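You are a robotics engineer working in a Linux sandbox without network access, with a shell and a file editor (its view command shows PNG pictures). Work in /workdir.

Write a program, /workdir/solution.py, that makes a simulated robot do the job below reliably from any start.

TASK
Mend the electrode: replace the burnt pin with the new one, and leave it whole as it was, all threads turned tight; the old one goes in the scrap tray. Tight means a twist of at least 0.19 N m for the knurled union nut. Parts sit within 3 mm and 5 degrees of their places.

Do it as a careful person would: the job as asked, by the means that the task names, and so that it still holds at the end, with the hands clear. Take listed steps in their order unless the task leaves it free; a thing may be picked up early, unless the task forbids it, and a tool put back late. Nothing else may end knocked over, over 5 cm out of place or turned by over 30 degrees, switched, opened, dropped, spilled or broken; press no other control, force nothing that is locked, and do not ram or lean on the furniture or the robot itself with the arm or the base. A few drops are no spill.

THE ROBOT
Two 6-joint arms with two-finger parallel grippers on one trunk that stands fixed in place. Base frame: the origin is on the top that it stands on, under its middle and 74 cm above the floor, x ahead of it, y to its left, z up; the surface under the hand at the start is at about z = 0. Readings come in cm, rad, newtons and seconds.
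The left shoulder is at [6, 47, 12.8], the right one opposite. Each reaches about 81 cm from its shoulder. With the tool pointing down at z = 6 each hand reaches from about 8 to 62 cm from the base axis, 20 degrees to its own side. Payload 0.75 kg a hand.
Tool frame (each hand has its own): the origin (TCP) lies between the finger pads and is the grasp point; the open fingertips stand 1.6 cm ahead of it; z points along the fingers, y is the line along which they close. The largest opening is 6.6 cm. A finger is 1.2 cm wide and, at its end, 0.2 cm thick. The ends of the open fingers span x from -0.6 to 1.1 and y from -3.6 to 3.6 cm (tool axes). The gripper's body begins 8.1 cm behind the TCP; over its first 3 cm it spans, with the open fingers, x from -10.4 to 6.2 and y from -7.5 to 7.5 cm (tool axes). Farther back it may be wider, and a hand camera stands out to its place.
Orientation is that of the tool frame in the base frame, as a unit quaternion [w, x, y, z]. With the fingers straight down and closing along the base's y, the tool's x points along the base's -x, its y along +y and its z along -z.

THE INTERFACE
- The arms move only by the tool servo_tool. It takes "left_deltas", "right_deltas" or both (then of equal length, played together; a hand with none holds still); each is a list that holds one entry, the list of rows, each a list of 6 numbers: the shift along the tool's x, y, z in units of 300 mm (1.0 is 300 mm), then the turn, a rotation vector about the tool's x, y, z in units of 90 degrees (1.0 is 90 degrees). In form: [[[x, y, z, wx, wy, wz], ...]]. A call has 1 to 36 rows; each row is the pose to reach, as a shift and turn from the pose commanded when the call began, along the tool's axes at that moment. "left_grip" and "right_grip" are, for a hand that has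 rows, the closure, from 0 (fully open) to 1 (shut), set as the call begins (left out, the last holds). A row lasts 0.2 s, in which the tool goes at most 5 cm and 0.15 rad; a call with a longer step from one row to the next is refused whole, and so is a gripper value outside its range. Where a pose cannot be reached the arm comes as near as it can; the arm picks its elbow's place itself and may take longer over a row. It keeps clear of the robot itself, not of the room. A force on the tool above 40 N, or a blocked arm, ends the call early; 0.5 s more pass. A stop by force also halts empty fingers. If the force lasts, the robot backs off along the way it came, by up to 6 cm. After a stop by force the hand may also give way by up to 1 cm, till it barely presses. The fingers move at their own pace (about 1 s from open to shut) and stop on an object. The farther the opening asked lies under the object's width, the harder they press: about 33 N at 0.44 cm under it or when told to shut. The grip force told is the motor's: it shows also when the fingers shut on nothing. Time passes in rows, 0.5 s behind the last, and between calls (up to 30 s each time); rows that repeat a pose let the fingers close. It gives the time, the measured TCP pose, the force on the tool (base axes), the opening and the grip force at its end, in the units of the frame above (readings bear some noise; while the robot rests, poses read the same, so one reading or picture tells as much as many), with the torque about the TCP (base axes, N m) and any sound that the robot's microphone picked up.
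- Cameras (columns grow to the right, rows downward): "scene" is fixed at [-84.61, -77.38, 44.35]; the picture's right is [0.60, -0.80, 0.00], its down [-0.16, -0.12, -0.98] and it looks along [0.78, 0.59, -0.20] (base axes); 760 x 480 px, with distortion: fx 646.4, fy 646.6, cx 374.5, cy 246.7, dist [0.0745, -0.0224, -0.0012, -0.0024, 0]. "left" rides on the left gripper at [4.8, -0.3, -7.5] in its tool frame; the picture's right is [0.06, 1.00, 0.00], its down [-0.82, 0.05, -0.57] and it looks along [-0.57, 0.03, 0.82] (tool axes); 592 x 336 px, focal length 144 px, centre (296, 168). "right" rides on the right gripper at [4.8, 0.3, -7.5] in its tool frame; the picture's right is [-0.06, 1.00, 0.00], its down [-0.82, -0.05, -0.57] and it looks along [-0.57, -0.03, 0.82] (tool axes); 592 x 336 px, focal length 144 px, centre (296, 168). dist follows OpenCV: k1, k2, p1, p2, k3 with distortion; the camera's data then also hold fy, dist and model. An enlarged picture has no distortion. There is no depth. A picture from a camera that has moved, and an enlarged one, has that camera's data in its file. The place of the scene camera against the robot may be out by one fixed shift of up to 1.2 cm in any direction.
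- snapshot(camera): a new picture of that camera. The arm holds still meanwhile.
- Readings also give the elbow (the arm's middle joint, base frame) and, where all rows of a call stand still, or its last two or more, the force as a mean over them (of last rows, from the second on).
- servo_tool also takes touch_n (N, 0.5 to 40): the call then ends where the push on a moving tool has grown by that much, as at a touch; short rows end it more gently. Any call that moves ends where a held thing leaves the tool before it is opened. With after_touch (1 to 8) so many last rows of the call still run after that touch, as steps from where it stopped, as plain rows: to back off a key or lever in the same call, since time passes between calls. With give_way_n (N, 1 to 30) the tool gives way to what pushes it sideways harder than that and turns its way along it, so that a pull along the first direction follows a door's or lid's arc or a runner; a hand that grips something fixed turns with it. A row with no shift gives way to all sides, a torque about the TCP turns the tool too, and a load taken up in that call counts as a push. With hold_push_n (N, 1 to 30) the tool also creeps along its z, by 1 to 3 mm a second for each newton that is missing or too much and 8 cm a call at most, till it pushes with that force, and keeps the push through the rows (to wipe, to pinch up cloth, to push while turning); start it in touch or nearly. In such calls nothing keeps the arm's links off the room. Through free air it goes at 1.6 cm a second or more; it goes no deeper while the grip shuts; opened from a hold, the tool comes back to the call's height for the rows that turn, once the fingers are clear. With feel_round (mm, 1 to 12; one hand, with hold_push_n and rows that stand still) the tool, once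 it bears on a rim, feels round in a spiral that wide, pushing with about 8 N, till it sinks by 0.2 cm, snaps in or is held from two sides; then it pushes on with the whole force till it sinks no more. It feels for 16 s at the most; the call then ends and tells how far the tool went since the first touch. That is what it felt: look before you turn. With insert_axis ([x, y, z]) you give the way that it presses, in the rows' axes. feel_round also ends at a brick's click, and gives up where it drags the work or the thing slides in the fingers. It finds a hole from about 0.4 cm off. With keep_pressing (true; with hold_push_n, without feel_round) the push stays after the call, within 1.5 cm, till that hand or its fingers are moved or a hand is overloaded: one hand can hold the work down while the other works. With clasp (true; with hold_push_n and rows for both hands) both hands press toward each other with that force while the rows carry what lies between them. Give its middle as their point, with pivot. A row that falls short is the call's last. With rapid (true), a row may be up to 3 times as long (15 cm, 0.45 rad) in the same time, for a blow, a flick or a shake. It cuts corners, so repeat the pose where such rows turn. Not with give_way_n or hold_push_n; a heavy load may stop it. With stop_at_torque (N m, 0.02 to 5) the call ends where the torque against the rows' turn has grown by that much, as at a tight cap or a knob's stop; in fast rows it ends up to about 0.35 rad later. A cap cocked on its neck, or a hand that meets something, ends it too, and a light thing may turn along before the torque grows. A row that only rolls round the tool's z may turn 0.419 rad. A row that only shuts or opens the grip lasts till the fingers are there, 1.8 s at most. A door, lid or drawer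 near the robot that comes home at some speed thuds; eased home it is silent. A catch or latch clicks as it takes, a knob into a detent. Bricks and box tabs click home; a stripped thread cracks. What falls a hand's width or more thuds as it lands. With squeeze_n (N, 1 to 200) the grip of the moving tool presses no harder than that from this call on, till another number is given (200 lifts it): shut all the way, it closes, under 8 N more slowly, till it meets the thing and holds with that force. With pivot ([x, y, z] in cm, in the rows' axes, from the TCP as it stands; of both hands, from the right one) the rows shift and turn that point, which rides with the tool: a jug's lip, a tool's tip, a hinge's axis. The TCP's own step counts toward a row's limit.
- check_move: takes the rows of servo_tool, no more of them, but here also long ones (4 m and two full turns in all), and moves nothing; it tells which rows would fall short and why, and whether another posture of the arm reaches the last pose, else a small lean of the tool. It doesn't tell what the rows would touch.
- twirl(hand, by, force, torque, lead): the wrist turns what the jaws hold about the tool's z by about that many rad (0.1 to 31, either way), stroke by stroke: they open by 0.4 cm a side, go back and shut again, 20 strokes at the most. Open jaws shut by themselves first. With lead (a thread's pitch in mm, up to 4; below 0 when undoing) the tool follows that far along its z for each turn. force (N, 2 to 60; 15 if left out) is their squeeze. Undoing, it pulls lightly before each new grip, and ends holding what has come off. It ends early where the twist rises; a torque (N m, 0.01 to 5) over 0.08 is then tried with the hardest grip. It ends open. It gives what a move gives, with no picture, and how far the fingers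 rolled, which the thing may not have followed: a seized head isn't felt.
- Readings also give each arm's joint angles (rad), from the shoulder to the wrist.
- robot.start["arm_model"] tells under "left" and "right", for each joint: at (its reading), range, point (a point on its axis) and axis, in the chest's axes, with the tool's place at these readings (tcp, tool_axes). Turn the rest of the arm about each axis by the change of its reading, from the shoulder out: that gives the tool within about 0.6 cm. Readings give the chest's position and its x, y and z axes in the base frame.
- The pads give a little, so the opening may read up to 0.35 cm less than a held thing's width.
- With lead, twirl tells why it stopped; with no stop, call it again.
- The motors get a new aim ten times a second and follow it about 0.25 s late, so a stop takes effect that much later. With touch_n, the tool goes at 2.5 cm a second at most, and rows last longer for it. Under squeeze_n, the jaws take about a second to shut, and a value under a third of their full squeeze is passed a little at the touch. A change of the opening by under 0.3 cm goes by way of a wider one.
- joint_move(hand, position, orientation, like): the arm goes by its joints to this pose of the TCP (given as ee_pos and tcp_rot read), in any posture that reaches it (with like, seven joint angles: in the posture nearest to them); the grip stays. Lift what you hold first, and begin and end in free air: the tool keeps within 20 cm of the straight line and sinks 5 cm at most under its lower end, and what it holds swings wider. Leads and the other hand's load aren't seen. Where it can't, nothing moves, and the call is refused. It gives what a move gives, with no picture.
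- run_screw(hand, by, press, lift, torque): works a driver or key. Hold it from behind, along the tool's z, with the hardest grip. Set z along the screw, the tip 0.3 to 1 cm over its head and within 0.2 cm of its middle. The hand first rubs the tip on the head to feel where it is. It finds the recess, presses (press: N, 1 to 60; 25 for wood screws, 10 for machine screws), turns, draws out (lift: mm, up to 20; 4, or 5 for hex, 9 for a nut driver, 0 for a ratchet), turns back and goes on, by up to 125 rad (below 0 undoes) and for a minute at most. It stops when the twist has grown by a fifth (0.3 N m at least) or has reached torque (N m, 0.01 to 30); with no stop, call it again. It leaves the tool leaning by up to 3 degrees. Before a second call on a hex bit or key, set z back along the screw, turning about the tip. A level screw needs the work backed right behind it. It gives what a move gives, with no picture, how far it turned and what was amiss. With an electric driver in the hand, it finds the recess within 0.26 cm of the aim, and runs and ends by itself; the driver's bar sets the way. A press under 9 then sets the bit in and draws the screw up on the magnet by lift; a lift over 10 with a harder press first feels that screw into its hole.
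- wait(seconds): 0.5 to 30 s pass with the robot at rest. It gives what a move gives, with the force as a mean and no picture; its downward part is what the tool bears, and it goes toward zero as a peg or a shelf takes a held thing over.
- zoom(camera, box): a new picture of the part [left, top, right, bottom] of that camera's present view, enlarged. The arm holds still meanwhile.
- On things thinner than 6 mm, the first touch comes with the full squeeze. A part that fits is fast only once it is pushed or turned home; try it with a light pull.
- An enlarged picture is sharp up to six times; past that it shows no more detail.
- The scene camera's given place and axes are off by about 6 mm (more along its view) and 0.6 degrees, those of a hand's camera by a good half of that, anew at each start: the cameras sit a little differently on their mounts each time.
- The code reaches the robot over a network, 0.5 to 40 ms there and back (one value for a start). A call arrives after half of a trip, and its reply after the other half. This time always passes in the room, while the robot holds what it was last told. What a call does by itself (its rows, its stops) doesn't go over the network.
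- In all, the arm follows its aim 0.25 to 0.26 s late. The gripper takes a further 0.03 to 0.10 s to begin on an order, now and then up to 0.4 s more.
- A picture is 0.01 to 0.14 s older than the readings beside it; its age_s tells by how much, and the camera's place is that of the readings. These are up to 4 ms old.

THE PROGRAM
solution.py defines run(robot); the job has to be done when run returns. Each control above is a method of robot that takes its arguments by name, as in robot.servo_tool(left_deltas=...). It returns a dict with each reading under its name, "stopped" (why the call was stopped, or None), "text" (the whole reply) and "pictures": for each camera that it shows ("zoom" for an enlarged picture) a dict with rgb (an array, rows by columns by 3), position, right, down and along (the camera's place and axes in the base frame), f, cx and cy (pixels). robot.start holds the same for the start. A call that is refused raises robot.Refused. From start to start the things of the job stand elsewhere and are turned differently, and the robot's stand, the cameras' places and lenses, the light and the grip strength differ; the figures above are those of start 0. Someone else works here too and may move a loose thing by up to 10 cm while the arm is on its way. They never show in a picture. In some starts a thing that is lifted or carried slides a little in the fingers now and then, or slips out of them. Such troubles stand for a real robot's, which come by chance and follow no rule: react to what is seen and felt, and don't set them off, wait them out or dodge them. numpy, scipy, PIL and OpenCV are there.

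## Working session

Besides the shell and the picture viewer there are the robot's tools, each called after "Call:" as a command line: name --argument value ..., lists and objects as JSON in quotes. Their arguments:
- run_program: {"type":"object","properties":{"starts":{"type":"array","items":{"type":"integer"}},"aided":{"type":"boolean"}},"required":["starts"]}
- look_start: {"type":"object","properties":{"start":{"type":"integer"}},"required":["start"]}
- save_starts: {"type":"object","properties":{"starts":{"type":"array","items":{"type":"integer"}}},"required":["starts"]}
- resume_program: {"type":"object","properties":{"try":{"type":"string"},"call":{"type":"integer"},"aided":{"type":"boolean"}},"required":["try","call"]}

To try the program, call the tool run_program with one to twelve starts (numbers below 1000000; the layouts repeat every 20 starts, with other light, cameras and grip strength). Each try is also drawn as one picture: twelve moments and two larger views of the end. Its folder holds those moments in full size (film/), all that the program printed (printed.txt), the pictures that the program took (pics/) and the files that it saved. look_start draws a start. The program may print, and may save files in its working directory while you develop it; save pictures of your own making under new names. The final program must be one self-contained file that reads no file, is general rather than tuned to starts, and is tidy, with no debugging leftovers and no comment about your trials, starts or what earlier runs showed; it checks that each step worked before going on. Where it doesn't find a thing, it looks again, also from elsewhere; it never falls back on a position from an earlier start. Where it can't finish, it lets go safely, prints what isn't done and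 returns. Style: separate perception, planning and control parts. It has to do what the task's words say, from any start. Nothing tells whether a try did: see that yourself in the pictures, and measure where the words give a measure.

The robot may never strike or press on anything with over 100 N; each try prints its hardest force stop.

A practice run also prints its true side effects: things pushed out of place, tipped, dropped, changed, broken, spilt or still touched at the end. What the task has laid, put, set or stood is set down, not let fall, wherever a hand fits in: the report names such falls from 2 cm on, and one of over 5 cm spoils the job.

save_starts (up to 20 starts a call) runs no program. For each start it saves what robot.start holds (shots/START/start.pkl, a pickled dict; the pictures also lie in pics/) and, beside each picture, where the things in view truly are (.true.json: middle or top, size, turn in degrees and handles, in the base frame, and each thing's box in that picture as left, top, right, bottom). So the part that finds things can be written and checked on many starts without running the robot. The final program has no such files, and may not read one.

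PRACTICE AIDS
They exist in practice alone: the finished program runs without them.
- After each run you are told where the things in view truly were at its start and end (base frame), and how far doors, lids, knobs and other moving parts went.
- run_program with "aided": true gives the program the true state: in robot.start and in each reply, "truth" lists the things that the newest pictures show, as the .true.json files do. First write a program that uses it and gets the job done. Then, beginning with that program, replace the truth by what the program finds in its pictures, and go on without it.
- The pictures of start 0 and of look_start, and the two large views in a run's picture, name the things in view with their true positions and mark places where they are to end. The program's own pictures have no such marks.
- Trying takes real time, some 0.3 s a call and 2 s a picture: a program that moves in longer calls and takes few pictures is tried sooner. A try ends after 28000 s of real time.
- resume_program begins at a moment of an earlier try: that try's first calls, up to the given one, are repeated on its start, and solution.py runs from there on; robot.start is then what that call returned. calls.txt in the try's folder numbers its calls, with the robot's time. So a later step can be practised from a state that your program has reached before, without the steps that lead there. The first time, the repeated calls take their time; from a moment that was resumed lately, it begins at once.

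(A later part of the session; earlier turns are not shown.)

```bash
cd /workdir && cat src/40_calibration.py src/50_planning.py src/60_arm.py
```

```text
# --------------------------------------------------------------------------------------------------
# Perception: where a hand truly is
# --------------------------------------------------------------------------------------------------

class Calibration:
    """Maps an arm's readings to the bench frame: the base frame, moved to the table under the electrode.

    The unknowns are the six joints' offsets, the camera's seat on its mount, and the welder's place
    and turn. Every sight of the welder or of the hand's own fingers refines them.
    """

    SPREAD = np.r_[0.012, 0.012, 0.012, 0.05, 0.05, 0.06, [0.3] * 3, [0.004] * 3, 3.0, 3.0, 0.4, 0.15]
    JITTER = np.r_[[0.025] * 3, [0.001] * 3]

    def __init__(self, kinematics, mount):
        self.kinematics = kinematics
        self.mounts = [mount]
        self.guess = np.zeros(16)
        self.state = np.zeros(16)
        self.sights = []

    def start_from(self, place, heading):
        self.guess[12:] = (place[0], place[1], 0.0, np.radians(heading))
        self.sights = [sight for sight in self.sights if sight[0] is None]
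        self.state = self.guess.copy()
        self.solve()

    def bench(self, state=None):
        """The bench frame in the base frame."""
        return pose((self.state if state is None else state)[12:15])

    def welder(self, state=None):
        """The welder's pose in the bench frame."""
        return pose(R=rotation(UP * (self.state if state is None else state)[15]))

    def correction(self, q, state=None):
        """Takes a pose that is read at the joint angles q to the true pose in the bench frame."""
        state = self.state if state is None else state
        return inv(self.bench(state)) @ self.kinematics.forward(q + state[:6]) @ inv(self.kinematics.forward(q))

    def mount(self, state=None):
        """The camera in the tool's frame."""
        state = self.state if state is None else state
        first = self.mounts[0]
        mean = np.mean([untwist(inv(first) @ mount) for mount in self.mounts], axis=0)
        return first @ twist(mean) @ twist(state[6:12])

    def camera(self, q, reported, state=None):
        state = self.state if state is None else state
        return self.correction(q, state) @ reported @ twist(state[6:12])

    def joints_for(self, T, seed):
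        """The joint readings at which the tool truly has the pose T, or None."""
        q = self.kinematics.inverse(self.bench() @ T, seed + self.state[:6])
        return None if q is None else q - self.state[:6]

    def add_sight(self, fit, q=None, reported=None):
        """Takes in a fit of the welder, or (with no joint angles) a fit of the fingers."""
        lever = np.eye(6)
        lever[:3, 3:] = np.cross(np.eye(3), inv(fit.T)[:3, 3] * 0.5).T
        jitter = lever @ np.diag(self.JITTER ** 2) @ lever.T
        information = fit.information @ inv(np.eye(6) + jitter @ fit.information)
        values, vectors = np.linalg.eigh((information + information.T) / 2)
        self.sights.append((q, reported, inv(fit.T), (vectors * np.sqrt(np.maximum(values, 0))).T))
        self.solve()

    def misses(self, state):
        tool, welder = inv(self.mount(state)), self.welder(state)
        return [root @ untwist(measured @ (tool if q is None else inv(self.camera(q, reported, state)) @ welder))
                for q, reported, measured, root in self.sights]

    def solve(self):
        for _ in range(3 if self.sights else 0):
            misses = np.array(self.misses(self.state))
            weight = np.repeat(1 / (1 + (misses ** 2).sum(1) / 60), 6)
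            J = np.array([np.ravel(self.misses(self.state + step)) - misses.ravel()
                          for step in np.eye(16) * 1e-5]).T / 1e-5
            prior = self.SPREAD ** -2
            self.state -= np.linalg.solve(J.T @ (J * weight[:, None]) + np.diag(prior),
                                          J.T @ (weight * misses.ravel()) + prior * (self.state - self.guess))


# --------------------------------------------------------------------------------------------------
# Planning
# --------------------------------------------------------------------------------------------------

class Trouble(Exception):
    """A step did not work."""


class Dropped(Trouble):
    """The fingers have lost what they held."""

    def __init__(self, part, place):
        super().__init__(f"the {part.name} slipped out of the fingers")
        self.part, self.place = part, place


FINGER_LENGTH = 1.6                 # from the tool's origin to the fingertips
PAD_MIDDLE = np.array([0.2, 0, 0])  # where a part's axis is to pass, in the tool's frame
HAND_HULL = np.array([(x, side * y, -8.5) for side in (-1, 1) for x, y in ((-10.4, 3), (-3, 7.5), (3, 7.5), (6.2, 4))])
CARRY_HEIGHT = 16.0                 # of the tool; whatever it holds then clears the electrode
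SAFE_HEIGHT = 31.0                  # of the tool; it then clears all that stands on the table


def tool_over(place, heading, lean=0.0):
    """The tool pose that has the middle of its pads at a place."""
    return hand_down(place, heading, lean) @ pose(-PAD_MIDDLE)


def tool_holding(held, foot, heading, lean=0.0):
    """The tool pose that stands a part, held at that pose in the tool's frame, with its foot at a place."""
    level = hand_down((0, 0, 0), 0)[:3, :3]
    R = hand_down(foot, heading, lean)[:3, :3] @ level.T @ turn_onto(level @ held[:3, 2], UP) @ level
    return pose(foot - R @ held[:3, 3], R)


class Planner:
    """Chooses poses for one arm from its build and from the map of the table."""

    def __init__(self, calibration, table_map):
        self.calibration, self.kinematics, self.map = calibration, calibration.kinematics, table_map

    def shoulder(self):
        return apply(inv(self.calibration.bench()), self.kinematics.shoulder)

    def trunk(self):
        return inv(self.calibration.bench())[:3, 3]

    def azimuth(self, place):
        """The heading from the shoulder to a place: with it, the wrist is not rolled."""
        return heading_of(np.asarray(place)[:2] - self.shoulder()[:2])

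    def reaches(self, T):
        wrist = apply(T, (0, 0, -self.kinematics.hand_length)) - self.shoulder()
        return 14 < norm(wrist[:2]) and norm(wrist) < 0.975 * self.kinematics.reach

    def passes_trunk(self, place):
        """Whether the arm gets to a place without meeting the trunk."""
        way, trunk = ((point - self.shoulder()) * (1, 1, 0) for point in (place, self.trunk()))
        nearest = np.clip(trunk @ unit(way), 0, norm(way)) * unit(way)
        return norm(trunk - nearest) > 5 and (np.cross(way, trunk)[2] > 0 or norm(way) < norm(trunk))

    def before_trunk(self, place):
        while not self.passes_trunk(place):
            place = place + (1.0, 0, 0)
        return place

    def within_reach(self, T):
        """The pose, moved clear of the trunk, with the fingers leant outward as far as the arm needs to get there."""
        place = self.before_trunk(T[:3, 3])
        across = np.cross(direction(self.azimuth(place)), UP)
        for lean in range(0, 60, 3):
            leant = pose(place, rotation(across * np.radians(lean)) @ T[:3, :3])
            if self.reaches(leant):
                return leant
        raise Trouble("a place is out of the arm's reach")

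    def hover(self, place, height, turn=0.0, back=0.0):
        """A pose over a place, or some way back from it so that the camera has it in full view."""
        heading = self.azimuth(place) + turn
        return self.within_reach(tool_over(np.r_[place[:2], height] - back * direction(heading), heading))

    def view(self, place, distance):
        """A pose from which the camera sees a place at some distance, clear of the fingers and their load."""
        point, place = self.calibration.mount()[:3, 3] + distance * UP, self.before_trunk(place)
        for lean in range(0, 60, 3):
            T = hand_down(place, self.azimuth(place), lean) @ pose(-point)
            if self.reaches(T):
                return T
        raise Trouble("a place is out of the arm's reach")

    def crowding(self, T, opening):
        """How near the hand comes to tall things and the trunk, and its fingertips to anything."""
        hull = apply(T, HAND_HULL)
        tips = apply(T, [(0.35, side * (opening / 2 + 0.3), FINGER_LENGTH) for side in (-1, 1)])
        from_tall = self.map.room_from_tall[self.map.index(hull)].min()
        from_trunk = norm((hull - self.trunk())[:, :2], axis=1).min()
        from_things = self.map.room[self.map.index(tips)].min() if tips[:, 2].min() < 2.3 else 1.0
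        return max(0, 1 - from_tall) + max(0, 5 - from_trunk) + 6 * max(0, 1 - from_things)

    def upright_grasps(self, place, opening):
        """Tool poses that take something upright at a place, the best first."""
        grasps = []
        for lean in (0, 10, 20, 30):
            for turn in range(-105, 106, 15) if lean == 0 else (0,):
                T = tool_over(place, self.azimuth(place) + turn, lean)
                if self.reaches(T):
                    grasps.append((self.crowding(T, opening) + abs(turn) / 60 + lean / 4, T))
        if not grasps:
            raise Trouble("a part is out of the arm's reach")
        return [T for _, T in sorted(grasps, key=lambda grasp: grasp[0])]

    def spot(self):
        """A roomy place near the welder to set a part down."""
        places = self.map.places
        from_shoulder, from_trunk = (norm((places - point)[:, :2], axis=1) for point in (self.shoulder(), self.trunk()))
        from_welder = norm(places, axis=1)
        usable = (from_shoulder > 22) & (from_shoulder < 51) & (from_trunk > 14) & (from_welder < 24)
        usable &= (places[:, 0] > self.trunk()[0] + 4) & (self.map.room > 2.8) & (self.map.room_from_tall > 5)
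        if not usable.any():
            return None
        merit = np.minimum(self.map.room, 5) + 0.3 * np.minimum(self.map.room_from_tall, 11) - 0.08 * from_welder
        return places[np.where(usable, merit, -np.inf).argmax()]

    def tray_pose(self, held, tray):
        """The tool pose that puts a pin's foot on the tray's floor, leaning so that it will lie down inside."""
        heading = self.azimuth(tray)
        for lean in range(42, 58, 3):
            for beyond in (1.5, 0.5):
                foot = tray + beyond * direction(heading) + UP * (0.4 + 0.8 * np.sin(np.radians(lean)))
                T = tool_holding(held, foot, heading, lean)
                if self.reaches(shifted(T, 4 * UP)):
                    return T
        raise Trouble("the scrap tray is out of the arm's reach")


# --------------------------------------------------------------------------------------------------
# Control: one arm
# --------------------------------------------------------------------------------------------------

class Link:
    """The robot, with its latest readings."""

    def __init__(self, robot):
        self.robot = robot
        self.readings = dict(robot.start)

    def call(self, name, **arguments):
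        try:
            reply = getattr(self.robot, name)(**arguments)
        except self.robot.Refused as refusal:
            raise Trouble(f"the robot refused a call: {refusal}") from refusal
        self.readings.update(reply)
        return reply


class Arm:
    """Moves a soft, sticky arm to true poses in the bench frame.

    The joints trail their aim by friction and by a sag. A slight tremble of the aim overcomes the
    friction; the sag is learnt in free air, and the arm aims beyond its goal by as much.
    """

    FULL_OPENING = 6.6
    TREMBLE = np.array([0.009, 0.02, -0.012, 0.005, 0.007, 0.012])
    FADE = (1.0, 0.9, 0.8, 0.7, 0.55, 0.0)
    ROW_TURN = 0.1

    def __init__(self, link, side):
        self.link, self.side = link, side
        start = link.readings
        chest = pose(start["chest position"], np.array(start["chest axes"], float).T)
        self.kinematics = Kinematics(start["arm_model"][side], chest)
        mount = inv(self.reported()) @ Picture(start["pictures"][side]).reported
        self.calibration = Calibration(self.kinematics, mount)
        self.sag = np.array([0.0, 0.012, 0.01, 0.0, 0.0, 0.0])
        self.aim = self.joints() - self.sag
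        self.part = self.held = None  # what the fingers hold, and its pose in the tool's frame

    def reading(self, name):
        return self.link.readings[f"{self.side}_{name}"]

    def reported(self):
        w, x, y, z = self.reading("tcp_rot")
        return pose(self.reading("ee_pos"), Rotation.from_quat([x, y, z, w]).as_matrix())

    def joints(self):
        return np.array(self.reading("joint angles"))[Kinematics.JOINTS]

    def opening(self):
        return self.reading("grip_width")

    def pose(self):
        """The tool's true pose."""
        return self.calibration.correction(self.joints()) @ self.reported()

    def aim_for(self, T):
        q = self.calibration.joints_for(T, self.joints())
        if not self.kinematics.allows(q):
            raise Trouble(f"the {self.side} arm does not reach {np.round(T[:3, 3])}")
        return q - self.sag

    def play(self, aims, **options):
        """Runs through a list of joint aims, one row each."""
        for first in range(0, len(aims), 36):
            batch, origin = aims[first:first + 36], inv(self.kinematics.forward(self.aim))
            rows = [untwist(origin @ self.kinematics.forward(q)) / np.repeat([30, np.pi / 2], 3) for q in batch]
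            reply = self.link.call("servo_tool", **{f"{self.side}_deltas": [np.array(rows).tolist()]}, **options)
            short = "out of reach" in reply["text"]
            self.aim = self.joints() if reply["stopped"] else self.joints() - self.sag if short else batch[-1].copy()
            if reply["stopped"]:
                self.link.call("wait", seconds=1.5)
            if self.part and self.opening() < 0.7 * self.part.width:
                part, self.part = self.part, None
                raise Dropped(part, self.pose()[:3, 3])
            if reply["stopped"]:
                raise Trouble(f"the {self.side} arm was stopped: {reply['stopped']}")
            if short:
                raise Trouble(f"the {self.side} arm fell short of its goal")

    def line(self, goal, step):
        """Joint aims along a straight line from the present aim to the goal; the wrist rolls evenly."""
        way = difference(self.kinematics.forward(self.aim), self.kinematics.forward(goal))
        turn = max(np.abs(goal - self.aim).max(), norm(way[3:]))
        count = int(np.ceil(max(norm(way[:3]) / step, turn / self.ROW_TURN, 1)))
        A, B = (self.kinematics.forward(np.r_[end[:5], 0.0]) for end in (self.aim, goal))
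        aims, q = [], np.r_[self.aim[:5], 0.0]
        for share in np.arange(1, count + 1) / count:
            q = self.kinematics.inverse(between(A, B, share), q)
            if q is None:
                raise Trouble(f"the {self.side} arm has no straight way")
            aims.append(q + np.r_[np.zeros(5), self.aim[5] + share * (goal[5] - self.aim[5])])
        return aims

    def travel(self, T, step=2.0):
        """Goes straight to a pose through free air, to within a centimetre."""
        aims = self.line(self.aim_for(T), step)
        self.play(aims + aims[-1:])

    def roll(self, degrees):
        """Turns the empty hand about its fingers' direction, counterclockwise as seen from behind."""
        count = int(np.ceil(abs(degrees) / 21))
        self.play([self.aim - np.r_[np.zeros(5), np.radians(degrees) * (k + 1) / count] for k in range(count)])

    def tremble(self, aims):
        shares = [1.0] * len(aims) + list(self.FADE)
        aims = aims + aims[-1:] * len(self.FADE)
        self.play([aim + self.TREMBLE * share * (-1) ** k for k, (aim, share) in enumerate(zip(aims, shares))])

    def glide(self, T, step=0.25):
        """Goes slowly and straight to a pose, yielding to what it touches. Returns how far off it stays."""
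        self.tremble(self.line(self.aim_for(T), step))
        debug("glide", T[:3, 3], "miss", self.pose()[:3, 3] - T[:3, 3], np.degrees(difference(T, self.pose())[3:]))
        return self.pose()[:3, 3] - T[:3, 3]

    def glide_through(self, poses):
        self.tremble([self.aim_for(T) for T in poses])

    def feel_round(self, T, radius):
        """Glides in a widening spiral round a pose, and back to it."""
        shares = np.linspace(0, 1, 28)
        self.glide_through([shifted(T, radius * share ** 0.6 * direction(900 * share)) for share in shares] + [T, T])

    def twist(self):
        """The torque (N m) with which something resists a clockwise turn of the hand, as seen from above."""
        return self.reading("torque")[2]

    def learn_sag(self, T, gain):
        self.sag += gain * np.linalg.solve(self.kinematics.jacobian(self.joints()), difference(T, self.pose()))

    def settle(self, T, tolerance=0.1, step=0.5, tries=6):
        """Brings the tool to a pose in free air, to within the tolerance (cm) if it can."""
        for _ in range(tries):
            miss = self.glide(T, step)
            if norm(miss) > 1.5:
                raise Trouble("something is in the hand's way")
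            self.learn_sag(T, 0.9 if norm(miss) > 0.25 else 0.5)
            if norm(miss * (1, 1, 0.5)) < tolerance:
                break
        debug("  sag", self.sag * 1e3)

    def open(self, opening=FULL_OPENING):
        self.part = None
        self.play([self.aim] * 6, **{f"{self.side}_grip": float(np.clip(1 - opening / self.FULL_OPENING, 0, 1))})

    def grasp(self, part, P):
        """Shuts the fingers on a part that has the pose P, and tells whether they have got it."""
        self.open(0.0)
        debug("shut", self.opening())
        if abs(self.opening() - part.width) > 0.15 + 0.05 * part.width:
            self.open()
            return False
        self.part, self.held = part, inv(self.pose()) @ P
        self.held[1, 3] -= part.middle(self.held)[1]
        return True

    def foot(self):
        """Where the held part's foot is."""
        return (self.pose() @ self.held)[:3, 3]
```

```bash
cd /workdir && cat src/70_eye.py src/90_run.py dev/dbg.py dev/build.sh dev/sub.py dev/lib.py dev/pick.py
```

```text
# --------------------------------------------------------------------------------------------------
# Perception: looking through the hand's camera
# --------------------------------------------------------------------------------------------------

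class Eye:
    """Takes pictures from where the arm stands, and keeps the calibration and the map up to date."""

    def __init__(self, arm):
        self.arm, self.link, self.calibration = arm, arm.link, arm.calibration
        self.lens = self.link.readings["pictures"][arm.side]
        self.table = None
        self.map = TableMap()
        self.last_held = None

    def picture(self, target=None, width=None, with_load=False):
        """A wide picture, or an enlarged one that shows so many centimetres round a point."""
        arm, lens = self.arm, self.lens
        if target is None:
            data = self.link.call("snapshot", camera=arm.side)["pictures"][arm.side]
        else:
            x, y, depth = apply(inv(arm.pose() @ self.calibration.mount()), target)
            size, scale = np.array(lens["rgb"].shape[1::-1]), lens["f"] / max(depth, 1.0)
            part = size * np.clip(width * scale / size[1], 1 / 6, 1)
            corner = np.clip(np.array([x, y]) * scale + (lens["cx"], lens["cy"]) - part / 2, 0, size - part)
            box = np.round(np.r_[corner, corner + part]).astype(int).tolist()
            data = self.link.call("zoom", camera=arm.side, box=box)["pictures"]["zoom"]
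        picture = Picture(data)
        self.calibration.mounts.append(inv(arm.reported()) @ picture.reported)
        picture.camera = self.calibration.camera(arm.joints(), picture.reported)
        for hull in finger_hulls(arm.opening()):
            picture.mask(apply(inv(self.calibration.mount()), hull), 3)
        if arm.part and not with_load:
            picture.mask(apply(inv(self.calibration.mount()) @ arm.held, arm.part.hull()), 3)
        if self.table is None and target is None:
            self.table = table_tones(picture)
        picture.table = self.table
        keep(arm, data, picture)
        return picture

    def overview(self):
        picture = self.picture()
        self.map.add(picture)
        return picture

    def sight_fingers(self):
        """Refines the camera's seat by the open fingertips."""
        picture = self.picture(apply(self.arm.pose(), (0, 0, 1.2)), 6.4)
        picture.masked[:] = 0
        outline = finger_outline(self.arm.opening())
        expected = inv(self.calibration.mount())
        T = slide_outline(picture, expected, lambda eye: outline, 44, [pose(UP * z) for z in (-0.5, 0, 0.5)])
        T = pose(apply(T, UP) - expected[:3, 2], expected[:3, :3])
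        fit = fit_outline(picture, T, lambda eye: outline, [0.5] * 3 + [0.004] * 3, expected=expected)
        debug("fingers", fit.share, untwist(inv(expected) @ fit.T))
        if fit.share > 0.8:
            fit.information[3:], fit.information[:, 3:] = 0, 0
            self.calibration.add_sight(fit)
        return fit.share > 0.8

    def sight_welder(self, model, search=False):
        """Refines the calibration by the welder's edges. A search allows for its place to be only guessed."""
        picture = self.picture((0, 0, 3), 22 if search else 16)
        T = expected = inv(picture.camera) @ self.calibration.welder()
        if search:
            variants = [twist((0, 0, z, 0, 0, turn)) for z in (-1, 0, 1) for turn in np.linspace(-0.35, 0.35, 15)]
            T = slide_outline(picture, T, model, 60, variants)
        else:
            T = slide_outline(picture, T, model, 20)
        tilts = np.linspace(-0.15, 0.15, 5) if search else (-0.05, 0, 0.05)
        fit = max((fit_outline(picture, T @ twist((0, 0, 0, a, b, 0)), model, [2.0] * 3 + [0.1] * 3)
                   for a in tilts for b in tilts), key=lambda fit: fit.count)
        debug("welder", fit.share, fit.count, untwist(inv(expected) @ fit.T) * [1, 1, 1, 57.3, 57.3, 57.3])
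        if fit.share > 0.7 and fit.count > 80:
            self.calibration.add_sight(fit, self.arm.joints(), picture.reported)
        return fit.share > 0.7 and fit.count > 80

    def sight_part(self, part, near, within):
        """The part as it rests on the table within some distance of a place, or None."""
        picture = self.picture(np.r_[near[:2], part.height / 2], 2 * within + 7)
        found = [resting_pose(picture, part, blob) for blob in part_candidates(picture, part)
                 if norm((blob.place - near)[:2]) < within + 1]
        best = max(found, key=lambda sighting: sighting.merit, default=None)
        debug("sight", part.name, best and (best.pose[:3, 3], best.tilt, round(best.merit, 2)))
        return best if best and best.merit > 0.55 else None

    def follow_part(self, part, P):
        return followed_pose(self.picture(part.middle(P), 9), part, P)

    def sight_held(self, first=False):
        """Follows the held part's slide in the fingers, by its look against that just after the grasp."""
        arm, part, mount = self.arm, self.arm.part, self.calibration.mount()
        picture = self.picture(apply(arm.pose() @ arm.held, UP * part.height * 0.6), 5.8, with_load=True)
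        start = inv(mount) @ arm.held if first else self.last_held.T
        spread = (0.3, 0.3, 0.3, 0.1, 0.1, 0.01)
        if first:
            slid = slide_outline(picture, start, part.outline, 16)
            self.last_held = fit_outline(picture, slid, part.outline, spread, (8, 5, 4, 3), start)
            debug("held first", part.name, (mount @ self.last_held.T)[:3, 3], arm.held[:3, 3], self.last_held.share)
            return
        fit = max((fit_outline(picture, start @ pose(-UP * slide), part.outline, spread, (6, 4, 3))
                   for slide in (0, 0.25, 0.5, 0.8, 1.1)), key=lambda fit: fit.count)
        before, after = mount @ start, mount @ fit.T
        shift, turn = part.middle(after) - part.middle(before), difference(before, after)[4]
        debug("held", part.name, "shift", shift, np.degrees(turn), fit.share, fit.count)
        if fit.share > 0.7 * self.last_held.share:
            shift, turn = shift * (1, 0, 1) * (np.abs(shift) > 0.2), turn * (abs(turn) > 0.08)
            middle = part.middle(before)
            change = pose(middle + shift, rotation((0, turn, 0))) @ pose(-middle)
            arm.held, self.last_held.T = change @ arm.held, inv(mount) @ change @ before


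def run(robot):
    job = Job(robot)
    steps = [("finding the welder", job.find_welder), ("measuring the welder's place", job.calibrate),
             ("taking off the union nut", job.put_aside, NUT), ("taking off the head", job.put_aside, HEAD),
             ("scrapping the burnt pin", job.scrap_burnt_pin), ("fitting the new pin", job.fit, NEW_PIN),
             ("fitting the head", job.fit, HEAD), ("tightening the union nut", job.fasten_nut),
             ("checking the electrode", job.check_electrode)]
    job.park_idle_arm()
    try:
        while steps:
            job.attempt(*steps[0][1:])
            checkpoint(job.link, job, steps[0][0])
            steps.pop(0)
        print("The electrode is mended.")
    except Trouble:
        print("Not done: " + ", ".join(name for name, *_ in steps) + ".")
    job.withdraw()

import pickle
np.set_printoptions(precision=2, suppress=True, linewidth=200)
_out = open('out.txt', 'w')
_pics = []
def debug(*a):
    print(*[round(float(x), 3) if isinstance(x, (float, np.floating)) else x for x in a], file=_out, flush=True)
def keep(arm, data, picture):
    _pics.append(dict(data=data, side=arm.side, camera=picture.camera, tool=arm.pose(), opening=arm.opening(), mount=arm.calibration.mount(), joints=arm.joints(), table=picture.table, part=arm.part and arm.part.name, held=arm.held,
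                      truth=arm.link.readings.get('truth'), bench=arm.calibration.bench(), call=_n[0]))
    debug('  pic', len(_pics) - 1, 'call', _n[0])
    pickle.dump(_pics[-1], open('p%03d.pkl' % (len(_pics) - 1), 'wb')); _pics[-1] = None
_n = [0]
_call = Link.call
def _logged(self, name, **k):
    r = _call(self, name, **k); _n[0] += 1
    std = ('time', 'left_', 'right_', 'chest ', 'right joints', 'left joints')
    extra = [l for l in r['text'].split('\n') if not l.startswith(std)]
    if name not in ('zoom', 'snapshot') and (extra or r['stopped']):
        debug('   [%d %s]' % (_n[0], name), r['stopped'], '|', ' / '.join(extra)[:600])
    return r
Link.call = _logged
def truth(link, name):
    for t in link.readings.get('truth') or []:
        if t['name'] == name and 'centre' in t: return t
def state(a, tag=''):
    T = a.pose(); debug(tag, 't', a.link.readings['time'], 'p', T[:3, 3], 'z', T[:3, 2] * 57.3, 'roll', a.joints()[5], 'F', a.reading('wrist_force'), a.reading('torque'), 'w', a.opening(), a.reading('finger_force'))
_TN={'union nut':'knurled union nut'}
def tell(link, arm):
    t = arm.part and truth(link, _TN.get(arm.part.name, arm.part.name))
    if t:
        c = np.array(t['centre']) - np.round(arm.calibration.bench()[:3, 3] * (1, 1, 0) / 5 - (0.6, 0, 0)) * 5 - (3, 0, 0)
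        debug('   truth', t['centre'], 'tilt', t['tilt'], 'true-believed', c - arm.part.middle(arm.pose() @ arm.held))
import io
class _P(pickle.Pickler):
    def persistent_id(self, o):
        if isinstance(o, type) and globals().get(o.__name__) is o and o.__module__ == Link.__module__: return o.__name__
        if o is _robot[0]: return '@robot'
        for n in ('NUT','HEAD','NEW_PIN','BURNT_PIN'):
            if o is globals()[n]: return n
        if callable(o) and getattr(o, '__module__', None) == Link.__module__ and hasattr(o, '__code__'): return o.__name__
    def reducer_override(self, o):
        if type(o).__module__ == Link.__module__ and not isinstance(o, type) and not callable(o): return (object.__new__, (type(o),), o.__dict__)
        return NotImplemented
class _U(pickle.Unpickler):
    def persistent_load(self, n): return _robot[0] if n == '@robot' else globals()[n]
_robot = [object()]
def checkpoint(link, obj, tag=''):
    _robot[0] = link.robot
    _P(open('ck%d.pkl' % _n[0], 'wb')).dump((_n[0], obj)); debug('CHECKPOINT', _n[0], tag)
def restore(robot, path):
    _robot[0] = robot
    _n[0], obj = _U(open('/workdir/runs/' + path + '.pkl', 'rb')).load()
    return obj
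def scene_zoom(link, P, half=56):
    d=_scene[0]; q=np.array([d['right'],d['down'],d['along']])@(np.array(P)-d['position']); u=q[:2]/q[2]*d['f']+[d['cx'],d['cy']]
    link.call('zoom',camera='scene',box=[int(u[0]-half),int(u[1]-half*.63),int(u[0]+half),int(u[1]+half*.63)])
_scene = [None]
#!/bin/bash
cd /workdir; cat src/*.py dev/dbg.py "$@" > solution.py; python3 -m py_compile solution.py
def sub(path, old, new):
    path='/workdir/src/'+path if not path.startswith('/') else path
    s=open(path).read(); assert s.count(old)==1,(path,old,s.count(old)); open(path,'w').write(s.replace(old,new))
def cut(path, a, b, new):
    path='/workdir/src/'+path if not path.startswith('/') else path
    s=open(path).read(); assert s.count(a)==1,(path,a,s.count(a)); i=s.index(a); j=s.index(b,i+1) if b else len(s); open(path,'w').write(s[:i]+new+s[j:])
import glob, pickle, sys
for _f in sorted(glob.glob('/workdir/src/*.py')): exec(compile(open(_f).read(), _f, 'exec'))
np.set_printoptions(precision=3, suppress=True, linewidth=200)
def debug(*a): pass
def load(run, k):
    p = pickle.load(open('/workdir/runs/%s/p%03d.pkl' % (run, k), 'rb')); p['pic'] = Picture(p['data']); return p
def draw(pic, pts, colour=(0,255,0), im=None, s=2):
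    im = cv2.resize(pic.rgb, None, fx=s, fy=s, interpolation=cv2.INTER_CUBIC) if im is None else im
    for x, y in pts:
        if abs(x) < 1e4 and abs(y) < 1e4: cv2.circle(im, (int((x+.5)*s*8), int((y+.5)*s*8)), 8, colour, -1, cv2.LINE_AA, 3)
    return im
def save(ims, path='/tmp/m1.png', cols=2):
    h = max(i.shape[0] for i in ims); w = max(i.shape[1] for i in ims)
    M = np.zeros((h*((len(ims)+cols-1)//cols), w*cols, 3), np.uint8)
    for k, i in enumerate(ims): M[k//cols*h:k//cols*h+i.shape[0], k%cols*w:k%cols*w+i.shape[1]] = i
    cv2.imwrite(path, M[..., ::-1])
def tr(p,n):
    for t in p['truth'] or []:
        if t['name']==n and 'centre' in t: return np.array(t['centre'])
def ready(run,k,table=None):
    p=load(run,k); pic=p['pic']; pic.camera=p['camera']; pic.table=p.get('table') if table is None else table
    for h in finger_hulls(p['opening']): pic.mask(apply(inv(p['mount']),h),2)
    return p,pic
# pick.py "regex following the pic line" n run...   -> montage of the first n such pictures of each run
exec(open('/workdir/dev/lib.py').read())
import re
def picks(run, pattern):
    t=open('/workdir/runs/%s/out.txt'%run).read()
    return [int(k) for k in re.findall(r'pic (\d+) call \d+\n(?:   rests.*\n)*(?:'+pattern+')',t)]
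if __name__=='__main__':
    ims=[]
    for run in sys.argv[3:]:
        for k in picks(run,sys.argv[1])[:int(sys.argv[2])]:
            p,pic=ready(run,k); im=pic.rgb.copy(); cv2.putText(im,'%s %d'%(run,k),(2,14),0,.5,(255,255,0),1); ims.append(im)
    save(ims,cols=3)
```

```bash
cd /workdir && cat src/80_job.py
```

```text
# --------------------------------------------------------------------------------------------------
# Control: the job
# --------------------------------------------------------------------------------------------------

AXIS = np.zeros(3)
PITCH = 0.15              # of the union nut's thread
THREAD_START = 7.35       # height of the nut's foot where its thread takes
THREAD_DEGREES = 1440     # from there to its seat
STROKE = (-145, 35)       # the hand's turns against the arm's heading between which it works the nut
TIGHT, TIGHT_AT_SLIP = 0.45, 0.33  # twist readings (N m): 0.19, with room for the wrist's friction and more

# Heights of a part's foot on its way into the electrode; the first is clear of it, the last is where it rests.
WAYS_IN = {NEW_PIN: (8.4, 6.8, NEW_PIN.seat), HEAD: (11.9, 10.5, 9.3, 8.0, HEAD.seat),
           NUT: (11.6, 10.2, 9.1, 8.1, THREAD_START + 0.1)}


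class Job:
    def __init__(self, robot):
        self.link = Link(robot)
        self.arm, self.idle_arm = Arm(self.link, "right"), Arm(self.link, "left")
        self.eye = Eye(self.arm)
        self.plan = Planner(self.arm.calibration, self.eye.map)
        self.on_electrode = {NUT, HEAD, BURNT_PIN}
        self.places, self.tray = {}, None

    # Getting about

    def go(self, T):
        """Goes to a pose by way of a height that clears the electrode."""
        now = self.arm.pose()
        if norm((T - now)[:2, 3]) > 2.5:
            if now[2, 3] < CARRY_HEIGHT - 1.5:
                self.arm.travel(self.plan.within_reach(pose(np.r_[now[:2, 3], CARRY_HEIGHT], now[:3, :3])))
            if T[2, 3] < CARRY_HEIGHT - 1.5:
                self.arm.travel(self.plan.within_reach(pose(np.r_[T[:2, 3], CARRY_HEIGHT], T[:3, :3])))
        self.arm.travel(T)

    def heading(self):
        return self.plan.azimuth(AXIS)

    # Finding the welder

    def park_idle_arm(self):
        shoulder = self.idle_arm.kinematics.shoulder
        self.idle_arm.travel(hand_down((shoulder[0] + 20, shoulder[1] - 4, SAFE_HEIGHT + 1), -10))

    def find_welder(self):
        calibration = self.arm.calibration
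        for x, y, heading in ((17, -10, 0), (26, -12, 0), (14, -22, 60), (14, -4, -30)):
            calibration.start_from(AXIS, 0)
            self.arm.travel(self.plan.within_reach(hand_down((x, y, SAFE_HEIGHT), heading)))
            if not calibration.sights:
                self.eye.sight_fingers()
            for place, _ in welder_candidates(self.eye.picture())[:2]:
                calibration.start_from(AXIS, 0)
                self.arm.travel(self.plan.hover(place, SAFE_HEIGHT, back=4))
                for closer, turn in welder_candidates(self.eye.picture()):
                    if norm((closer - place)[:2]) < 9:
                        calibration.start_from(closer, turn)
                        if self.eye.sight_welder(assembled_outline, search=True):
                            return
                        break
        raise Trouble("the welder was not found")

    def calibrate(self):
        """Looks at the welder from several sides, and at the table round it."""
        sights = 0
        for height, turn, back in ((23, 0, 2), (21, -75, -1), (15, -60, 0), (17, 50, 0), (15, 0, -1), (14, -15, 0)):
            self.arm.travel(self.plan.hover(AXIS, height, turn, back))
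            sights += self.eye.sight_welder(assembled_outline)
            if all(sight[0] is not None for sight in self.arm.calibration.sights):
                self.eye.sight_fingers()
            if height > 16:
                found = tray_place(self.eye.overview())
                self.tray = found[0] if found else self.tray
        if sights < 3:
            raise Trouble("the welder does not look as it should")

    # Taking parts off the electrode

    def draw_out(self, rises):
        """Lifts the held part straight up, a little at a time, so that nothing jams."""
        start, part = self.arm.pose(), self.arm.part
        for rise in rises:
            goal = shifted(start, rise * UP)
            for _ in range(3):
                miss = self.arm.glide(goal)
                if miss[2] < -0.9:
                    self.arm.glide(start)
                    self.arm.open()
                    raise Trouble(f"the {part.name} does not come free")
                self.arm.learn_sag(goal, 0.5)
                if norm(miss[:2]) < 0.08 + 0.04 * rise:
                    break
        self.on_electrode.discard(part)

    def take_off(self, part):
        """Lifts a loose part off the electrode, if the fingers find it there."""
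        T = tool_over(UP * (part.seat + part.grip), self.heading())
        self.go(shifted(T, 4.5 * UP))
        self.arm.open(part.width + 2.6)
        self.arm.settle(shifted(T, 2 * UP), 0.2)
        self.arm.settle(T)
        if not self.arm.grasp(part, pose(UP * part.seat)):
            self.on_electrode.discard(part)
            return
        self.eye.sight_held(first=True)
        self.draw_out((0.8, 1.6, 2.5, 3.4, 5.0) if part is HEAD else (1.0, 2.4, 4.0))

    def nut_grip(self, level, turn):
        return tool_over(UP * (level + NUT.grip), self.heading() + turn)

    def grasp_nut(self, level, turn):
        self.arm.settle(self.nut_grip(level, turn), 0.15)
        return self.arm.grasp(NUT, pose(UP * level))

    def turn_nut(self, levels, turns):
        """Glides round the electrode's axis, from the first level and turn to the second."""
        count = int(np.ceil(abs(turns[1] - turns[0]) / 6))
        self.arm.glide_through([self.nut_grip(level, turn) for level, turn in
                                np.linspace(*zip(levels, turns), count + 1)[1:]])

    def unscrew_nut(self):
        """Undoes the nut half a turn at a time, pulling lightly, until it follows the pull."""
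        level, (first, last) = NUT.seat, STROKE
        self.go(shifted(self.nut_grip(level, first), 6 * UP))
        self.arm.open()
        self.arm.settle(shifted(self.nut_grip(level, first), 2.5 * UP), 0.25)
        for _ in range(16):
            if not self.grasp_nut(level, first):
                self.on_electrode.discard(NUT)
                return
            start = self.arm.pose()[2, 3] - NUT.grip
            self.eye.sight_held(first=True)
            self.turn_nut((start, start + 0.5), STROKE)
            state(self.arm, "turned")
            if self.arm.pose()[2, 3] - NUT.grip > start + 0.3:
                self.draw_out((1.2, 2.6, 5.0))
                return
            self.arm.glide(self.nut_grip(start + PITCH / 2, last))
            self.arm.open()
            self.arm.roll(first - last)
            level = min(level + PITCH / 2, THREAD_START)
        raise Trouble("the union nut does not come off")

    # Setting parts down on the table

    def free_spot(self):
        """Finds a roomy place, and makes sure of it from close by."""
        for turn, back in ((0, 6), (-70, 0), (70, 0)):
            self.go(self.plan.hover(AXIS - back * direction(self.heading()), 24, turn))
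            self.eye.overview()
            for _ in range(3):
                spot = self.plan.spot()
                debug("spot", spot)
                if spot is None:
                    break
                self.go(self.plan.hover(spot, CARRY_HEIGHT + 1, back=4))
                self.eye.overview()
                if self.eye.map.room[self.eye.map.index(spot)] > 2.8:
                    return spot
        raise Trouble("there is no room on the table")

    def lower_onto(self, T):
        """Glides down to a pose, and on till the held part bears on something."""
        for depth in (0.35, 0.8, 1.3):
            if self.arm.glide(shifted(T, -depth * UP))[2] > 0.2:
                return
        raise Trouble(f"the {self.arm.part.name} found nothing to stand on")

    def set_down(self):
        part, spot = self.arm.part, self.free_spot()
        self.go(tool_holding(self.arm.held, spot + 3 * UP, self.plan.azimuth(spot)))
        self.eye.sight_held()
        T = tool_holding(self.arm.held, spot, self.plan.azimuth(spot))
        self.arm.settle(shifted(T, 1.2 * UP), 0.25)
        self.lower_onto(T)
        T[2, 3] = self.arm.pose()[2, 3]
        self.arm.glide(T)
        self.arm.open()
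        self.places[part] = spot
        self.arm.glide(shifted(T, (part.height - part.grip + 2.8) * UP), 0.5)
        if self.eye.follow_part(part, pose(spot)) is None:
            raise Trouble(f"the {part.name} does not stand where it was put")

    # Finding and fetching loose parts

    def search(self, part):
        """Looks for a part on the table: first where it was, then from place after place."""
        heading = self.heading()
        round_welder = [(along * direction(heading) + across * direction(heading + 90), turn)
                        for along, across, turn in ((-6, 0, 0), (-16, 0, 0), (-8, 3, 70), (-8, 0, -70), (6, 0, 0))]
        views = [(self.places[part], 0)] if part in self.places else []
        for place, turn in views + round_welder:
            self.go(self.plan.hover(place, 24, turn))
            candidates = part_candidates(self.eye.overview(), part)
            for blob in sorted(candidates, key=lambda blob: -blob.area)[:3]:
                if not on_welder(blob.place) and self.eye.map.room_from_tall[self.eye.map.index(blob.place)] > 0:
                    self.go(self.plan.hover(blob.place, CARRY_HEIGHT + 1, back=1))
                    sighting = self.eye.sight_part(part, blob.place, 2.5)
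                    if sighting:
                        self.places[part] = part.middle(sighting.pose)
                        return sighting
        raise Trouble(f"the {part.name} was not found")

    def pick_up(self, part, P, T, above):
        """Takes a resting part with the tool at T, looking again at each stage of the way down."""
        self.go(self.plan.within_reach(shifted(T, (above + 2) * UP)))
        self.arm.open()
        for rise, tolerance in ((above, 0.25), (0.0, 0.12)):
            self.arm.settle(shifted(T, rise * UP), tolerance)
            now = self.eye.follow_part(part, P)
            if now is None:
                raise Trouble(f"the {part.name} is no longer where it was")
            shift = (part.middle(now) - part.middle(P)) * (1, 1, 0)
            T, P = shifted(T, shift), shifted(P, shift)
        if norm((T - self.arm.pose())[:2, 3]) > 0.2:
            self.arm.settle(T)
        if not self.arm.grasp(part, P):
            raise Trouble(f"the fingers did not get the {part.name}")
        self.eye.sight_held(first=True)
        self.arm.glide(shifted(T, 1.5 * UP), 0.5)

    def fetch(self, part):
        sighting = self.search(part)
        if sighting.tilt != 0:
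            raise Trouble(f"the {part.name} lies on its side")
        P = pose(sighting.pose[:3, 3] * (1, 1, 0))
        T = self.plan.upright_grasps(P[:3, 3] + UP * part.grip, Arm.FULL_OPENING)[0]
        self.pick_up(part, P, T, part.height - part.grip + FINGER_LENGTH + 1.2)

    def get(self, part):
        """Takes a part into the hand, from wherever it is."""
        if part in self.on_electrode and not self.arm.part:
            self.unscrew_nut() if part is NUT else self.take_off(part)
        if not self.arm.part:
            self.fetch(part)

    # The scrap tray

    def find_tray(self):
        """Goes to where the camera sees all of the scrap tray, and notes its middle."""
        heading = self.heading()
        places = [along * direction(heading) + across * direction(heading + 90)
                  for along, across in ((12, 0), (8, 14), (8, -14), (-14, 0))]
        for place in places if self.tray is None else [self.tray] + places:
            for _ in range(3):
                self.go(self.plan.view(place, 33))
                found = tray_place(self.eye.overview())
                debug("tray", place, found)
                if not found:
                    break
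                place, whole = found
                if whole:
                    self.tray = place
                    return
        raise Trouble("the scrap tray was not found")

    def lay_in_tray(self):
        self.find_tray()
        T = self.plan.tray_pose(self.arm.held, self.tray)
        self.arm.travel(self.plan.within_reach(shifted(T, 9 * UP)))
        self.eye.sight_held()
        T = self.plan.tray_pose(self.arm.held, self.tray)
        self.arm.travel(shifted(T, 4 * UP))
        self.arm.settle(shifted(T, 1.4 * UP), 0.3)
        self.arm.glide(shifted(T, -0.1 * UP))
        self.arm.open(3.0)
        self.places[BURNT_PIN] = self.tray
        self.arm.travel(shifted(T, 5 * UP))

    # Putting parts on the electrode

    def over_axis(self, height):
        return tool_holding(self.arm.held, UP * height, self.heading())

    def sink_to(self, height, press):
        """Lowers the held part's foot to a height, feeling round if it is held up. Tells whether it got there."""
        for radius in (0.0, 0.25, 0.5):
            if radius:
                self.arm.feel_round(self.over_axis(max(self.arm.foot()[2] - 0.45, height - press)), radius)
            self.arm.glide(self.over_axis(height - press), 0.15)
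            if self.arm.foot()[2] > height + 0.3:
                self.eye.sight_held()
            debug("  foot", self.arm.foot(), "for", height)
            if self.arm.foot()[2] < height + 0.3 + 0.3 * (press == 0 or self.arm.part is NEW_PIN):
                return True
        return False

    def insert(self):
        """Puts the held part on the electrode's axis, as far down as it goes without turning."""
        part = self.arm.part
        clear, *way, rest = WAYS_IN[part]
        self.go(self.over_axis(clear + 1.5))
        self.eye.sight_held()
        self.arm.settle(self.over_axis(clear), 0.08)
        self.eye.sight_held()
        tell(self.link, self.arm)
        if not (all(self.sink_to(height, 0.0) for height in way) and self.sink_to(rest, 0.4)):
            self.arm.glide(self.over_axis(clear + 1))
            raise Trouble(f"the {part.name} does not go into its place")
        self.on_electrode.add(part)

    def let_go(self):
        """Eases the press, opens the fingers and lifts them clear."""
        T, part = self.arm.pose(), self.arm.part
        self.arm.glide(T)
        self.arm.open(part.width + 2.6)
        self.arm.glide(shifted(T, 4.5 * UP), 0.5)

    def screw_on_nut(self):
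        """Runs the held nut down its thread and tightens it. Returns the twist that was reached."""
        last, first = STROKE
        turn, turned, twist, slips = 0.0, 0.0, 0.0, 0
        while turned < THREAD_DEGREES + 1000:
            level = max(THREAD_START - PITCH * turned / 360, NUT.seat)
            if not self.arm.part:
                self.arm.roll(first - turn)
                turn = first
                if not self.grasp_nut(level, turn):
                    raise Trouble("the fingers did not get the union nut")
            step = min(3 if twist > 0.2 else 45 if turned < THREAD_DEGREES - 200 else 10, turn - last)
            aim = level - (0.25 if turned < 720 else 0.05)
            self.turn_nut((aim, aim), (turn, turn - step))
            turn, turned, twist = turn - step, turned + step, self.arm.twist()
            if twist > 0.2:
                twist = np.mean([twist] + [self.link.call("wait", seconds=0.5) and self.arm.twist() for _ in range(2)])
            slipped = norm(apply(self.arm.pose(), PAD_MIDDLE)[:2]) > 0.45 and twist > 0.2
            debug("screw", turned, "twist", twist, "lag", (self.arm.joints() - self.arm.aim)[5] * 1e3, apply(self.arm.pose(), PAD_MIDDLE), self.arm.opening())
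            slips += slipped
            done = twist > TIGHT or (slips > 1 and twist > TIGHT_AT_SLIP)
            if done or slipped or turn <= last:
                self.arm.glide(self.arm.pose())
                self.arm.open()
            if done:
                self.arm.glide(shifted(self.arm.pose(), 5 * UP), 0.5)
                if turned < THREAD_DEGREES - 400:
                    raise Trouble("the union nut binds before it is down")
                return twist
        self.arm.open()
        raise Trouble("the union nut does not take its thread")

    # The steps

    def put_aside(self, part):
        self.get(part)
        self.set_down()

    def scrap_burnt_pin(self):
        self.get(BURNT_PIN)
        self.lay_in_tray()
        self.find_tray()
        picture = self.eye.picture(self.tray, 20)
        debug("contents", tray_contents(picture))
        if tray_contents(picture) < 1.5:
            raise Trouble("the burnt pin does not show in the scrap tray")

    def fit(self, part):
        self.get(part)
        self.insert()
        self.let_go()

    def fasten_nut(self):
        self.get(NUT)
        self.insert()
        print(f"The union nut is tight: the wrist read {self.screw_on_nut():.2f} N m.")

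    def check_electrode(self):
        self.go(self.plan.hover(AXIS, 15, back=-1))
        self.eye.sight_welder(assembled_outline)

    def attempt(self, step, *arguments):
        """Does a step, and begins it anew from what is then found if something goes wrong."""
        for tries_left in reversed(range(4)):
            try:
                return step(*arguments)
            except Trouble as trouble:
                print(f"Trouble: {trouble}.")
                debug("TROUBLE", trouble, self.link.readings['time'])
                if isinstance(trouble, Dropped):
                    self.on_electrode.discard(trouble.part)
                    self.places[trouble.part] = trouble.place
                    if norm(trouble.place[:2]) < 2.5:
                        self.on_electrode.add(trouble.part)
                    self.arm.open()
                if not tries_left:
                    raise

    def withdraw(self):
        self.go(self.plan.hover(AXIS, SAFE_HEIGHT, back=8))
```

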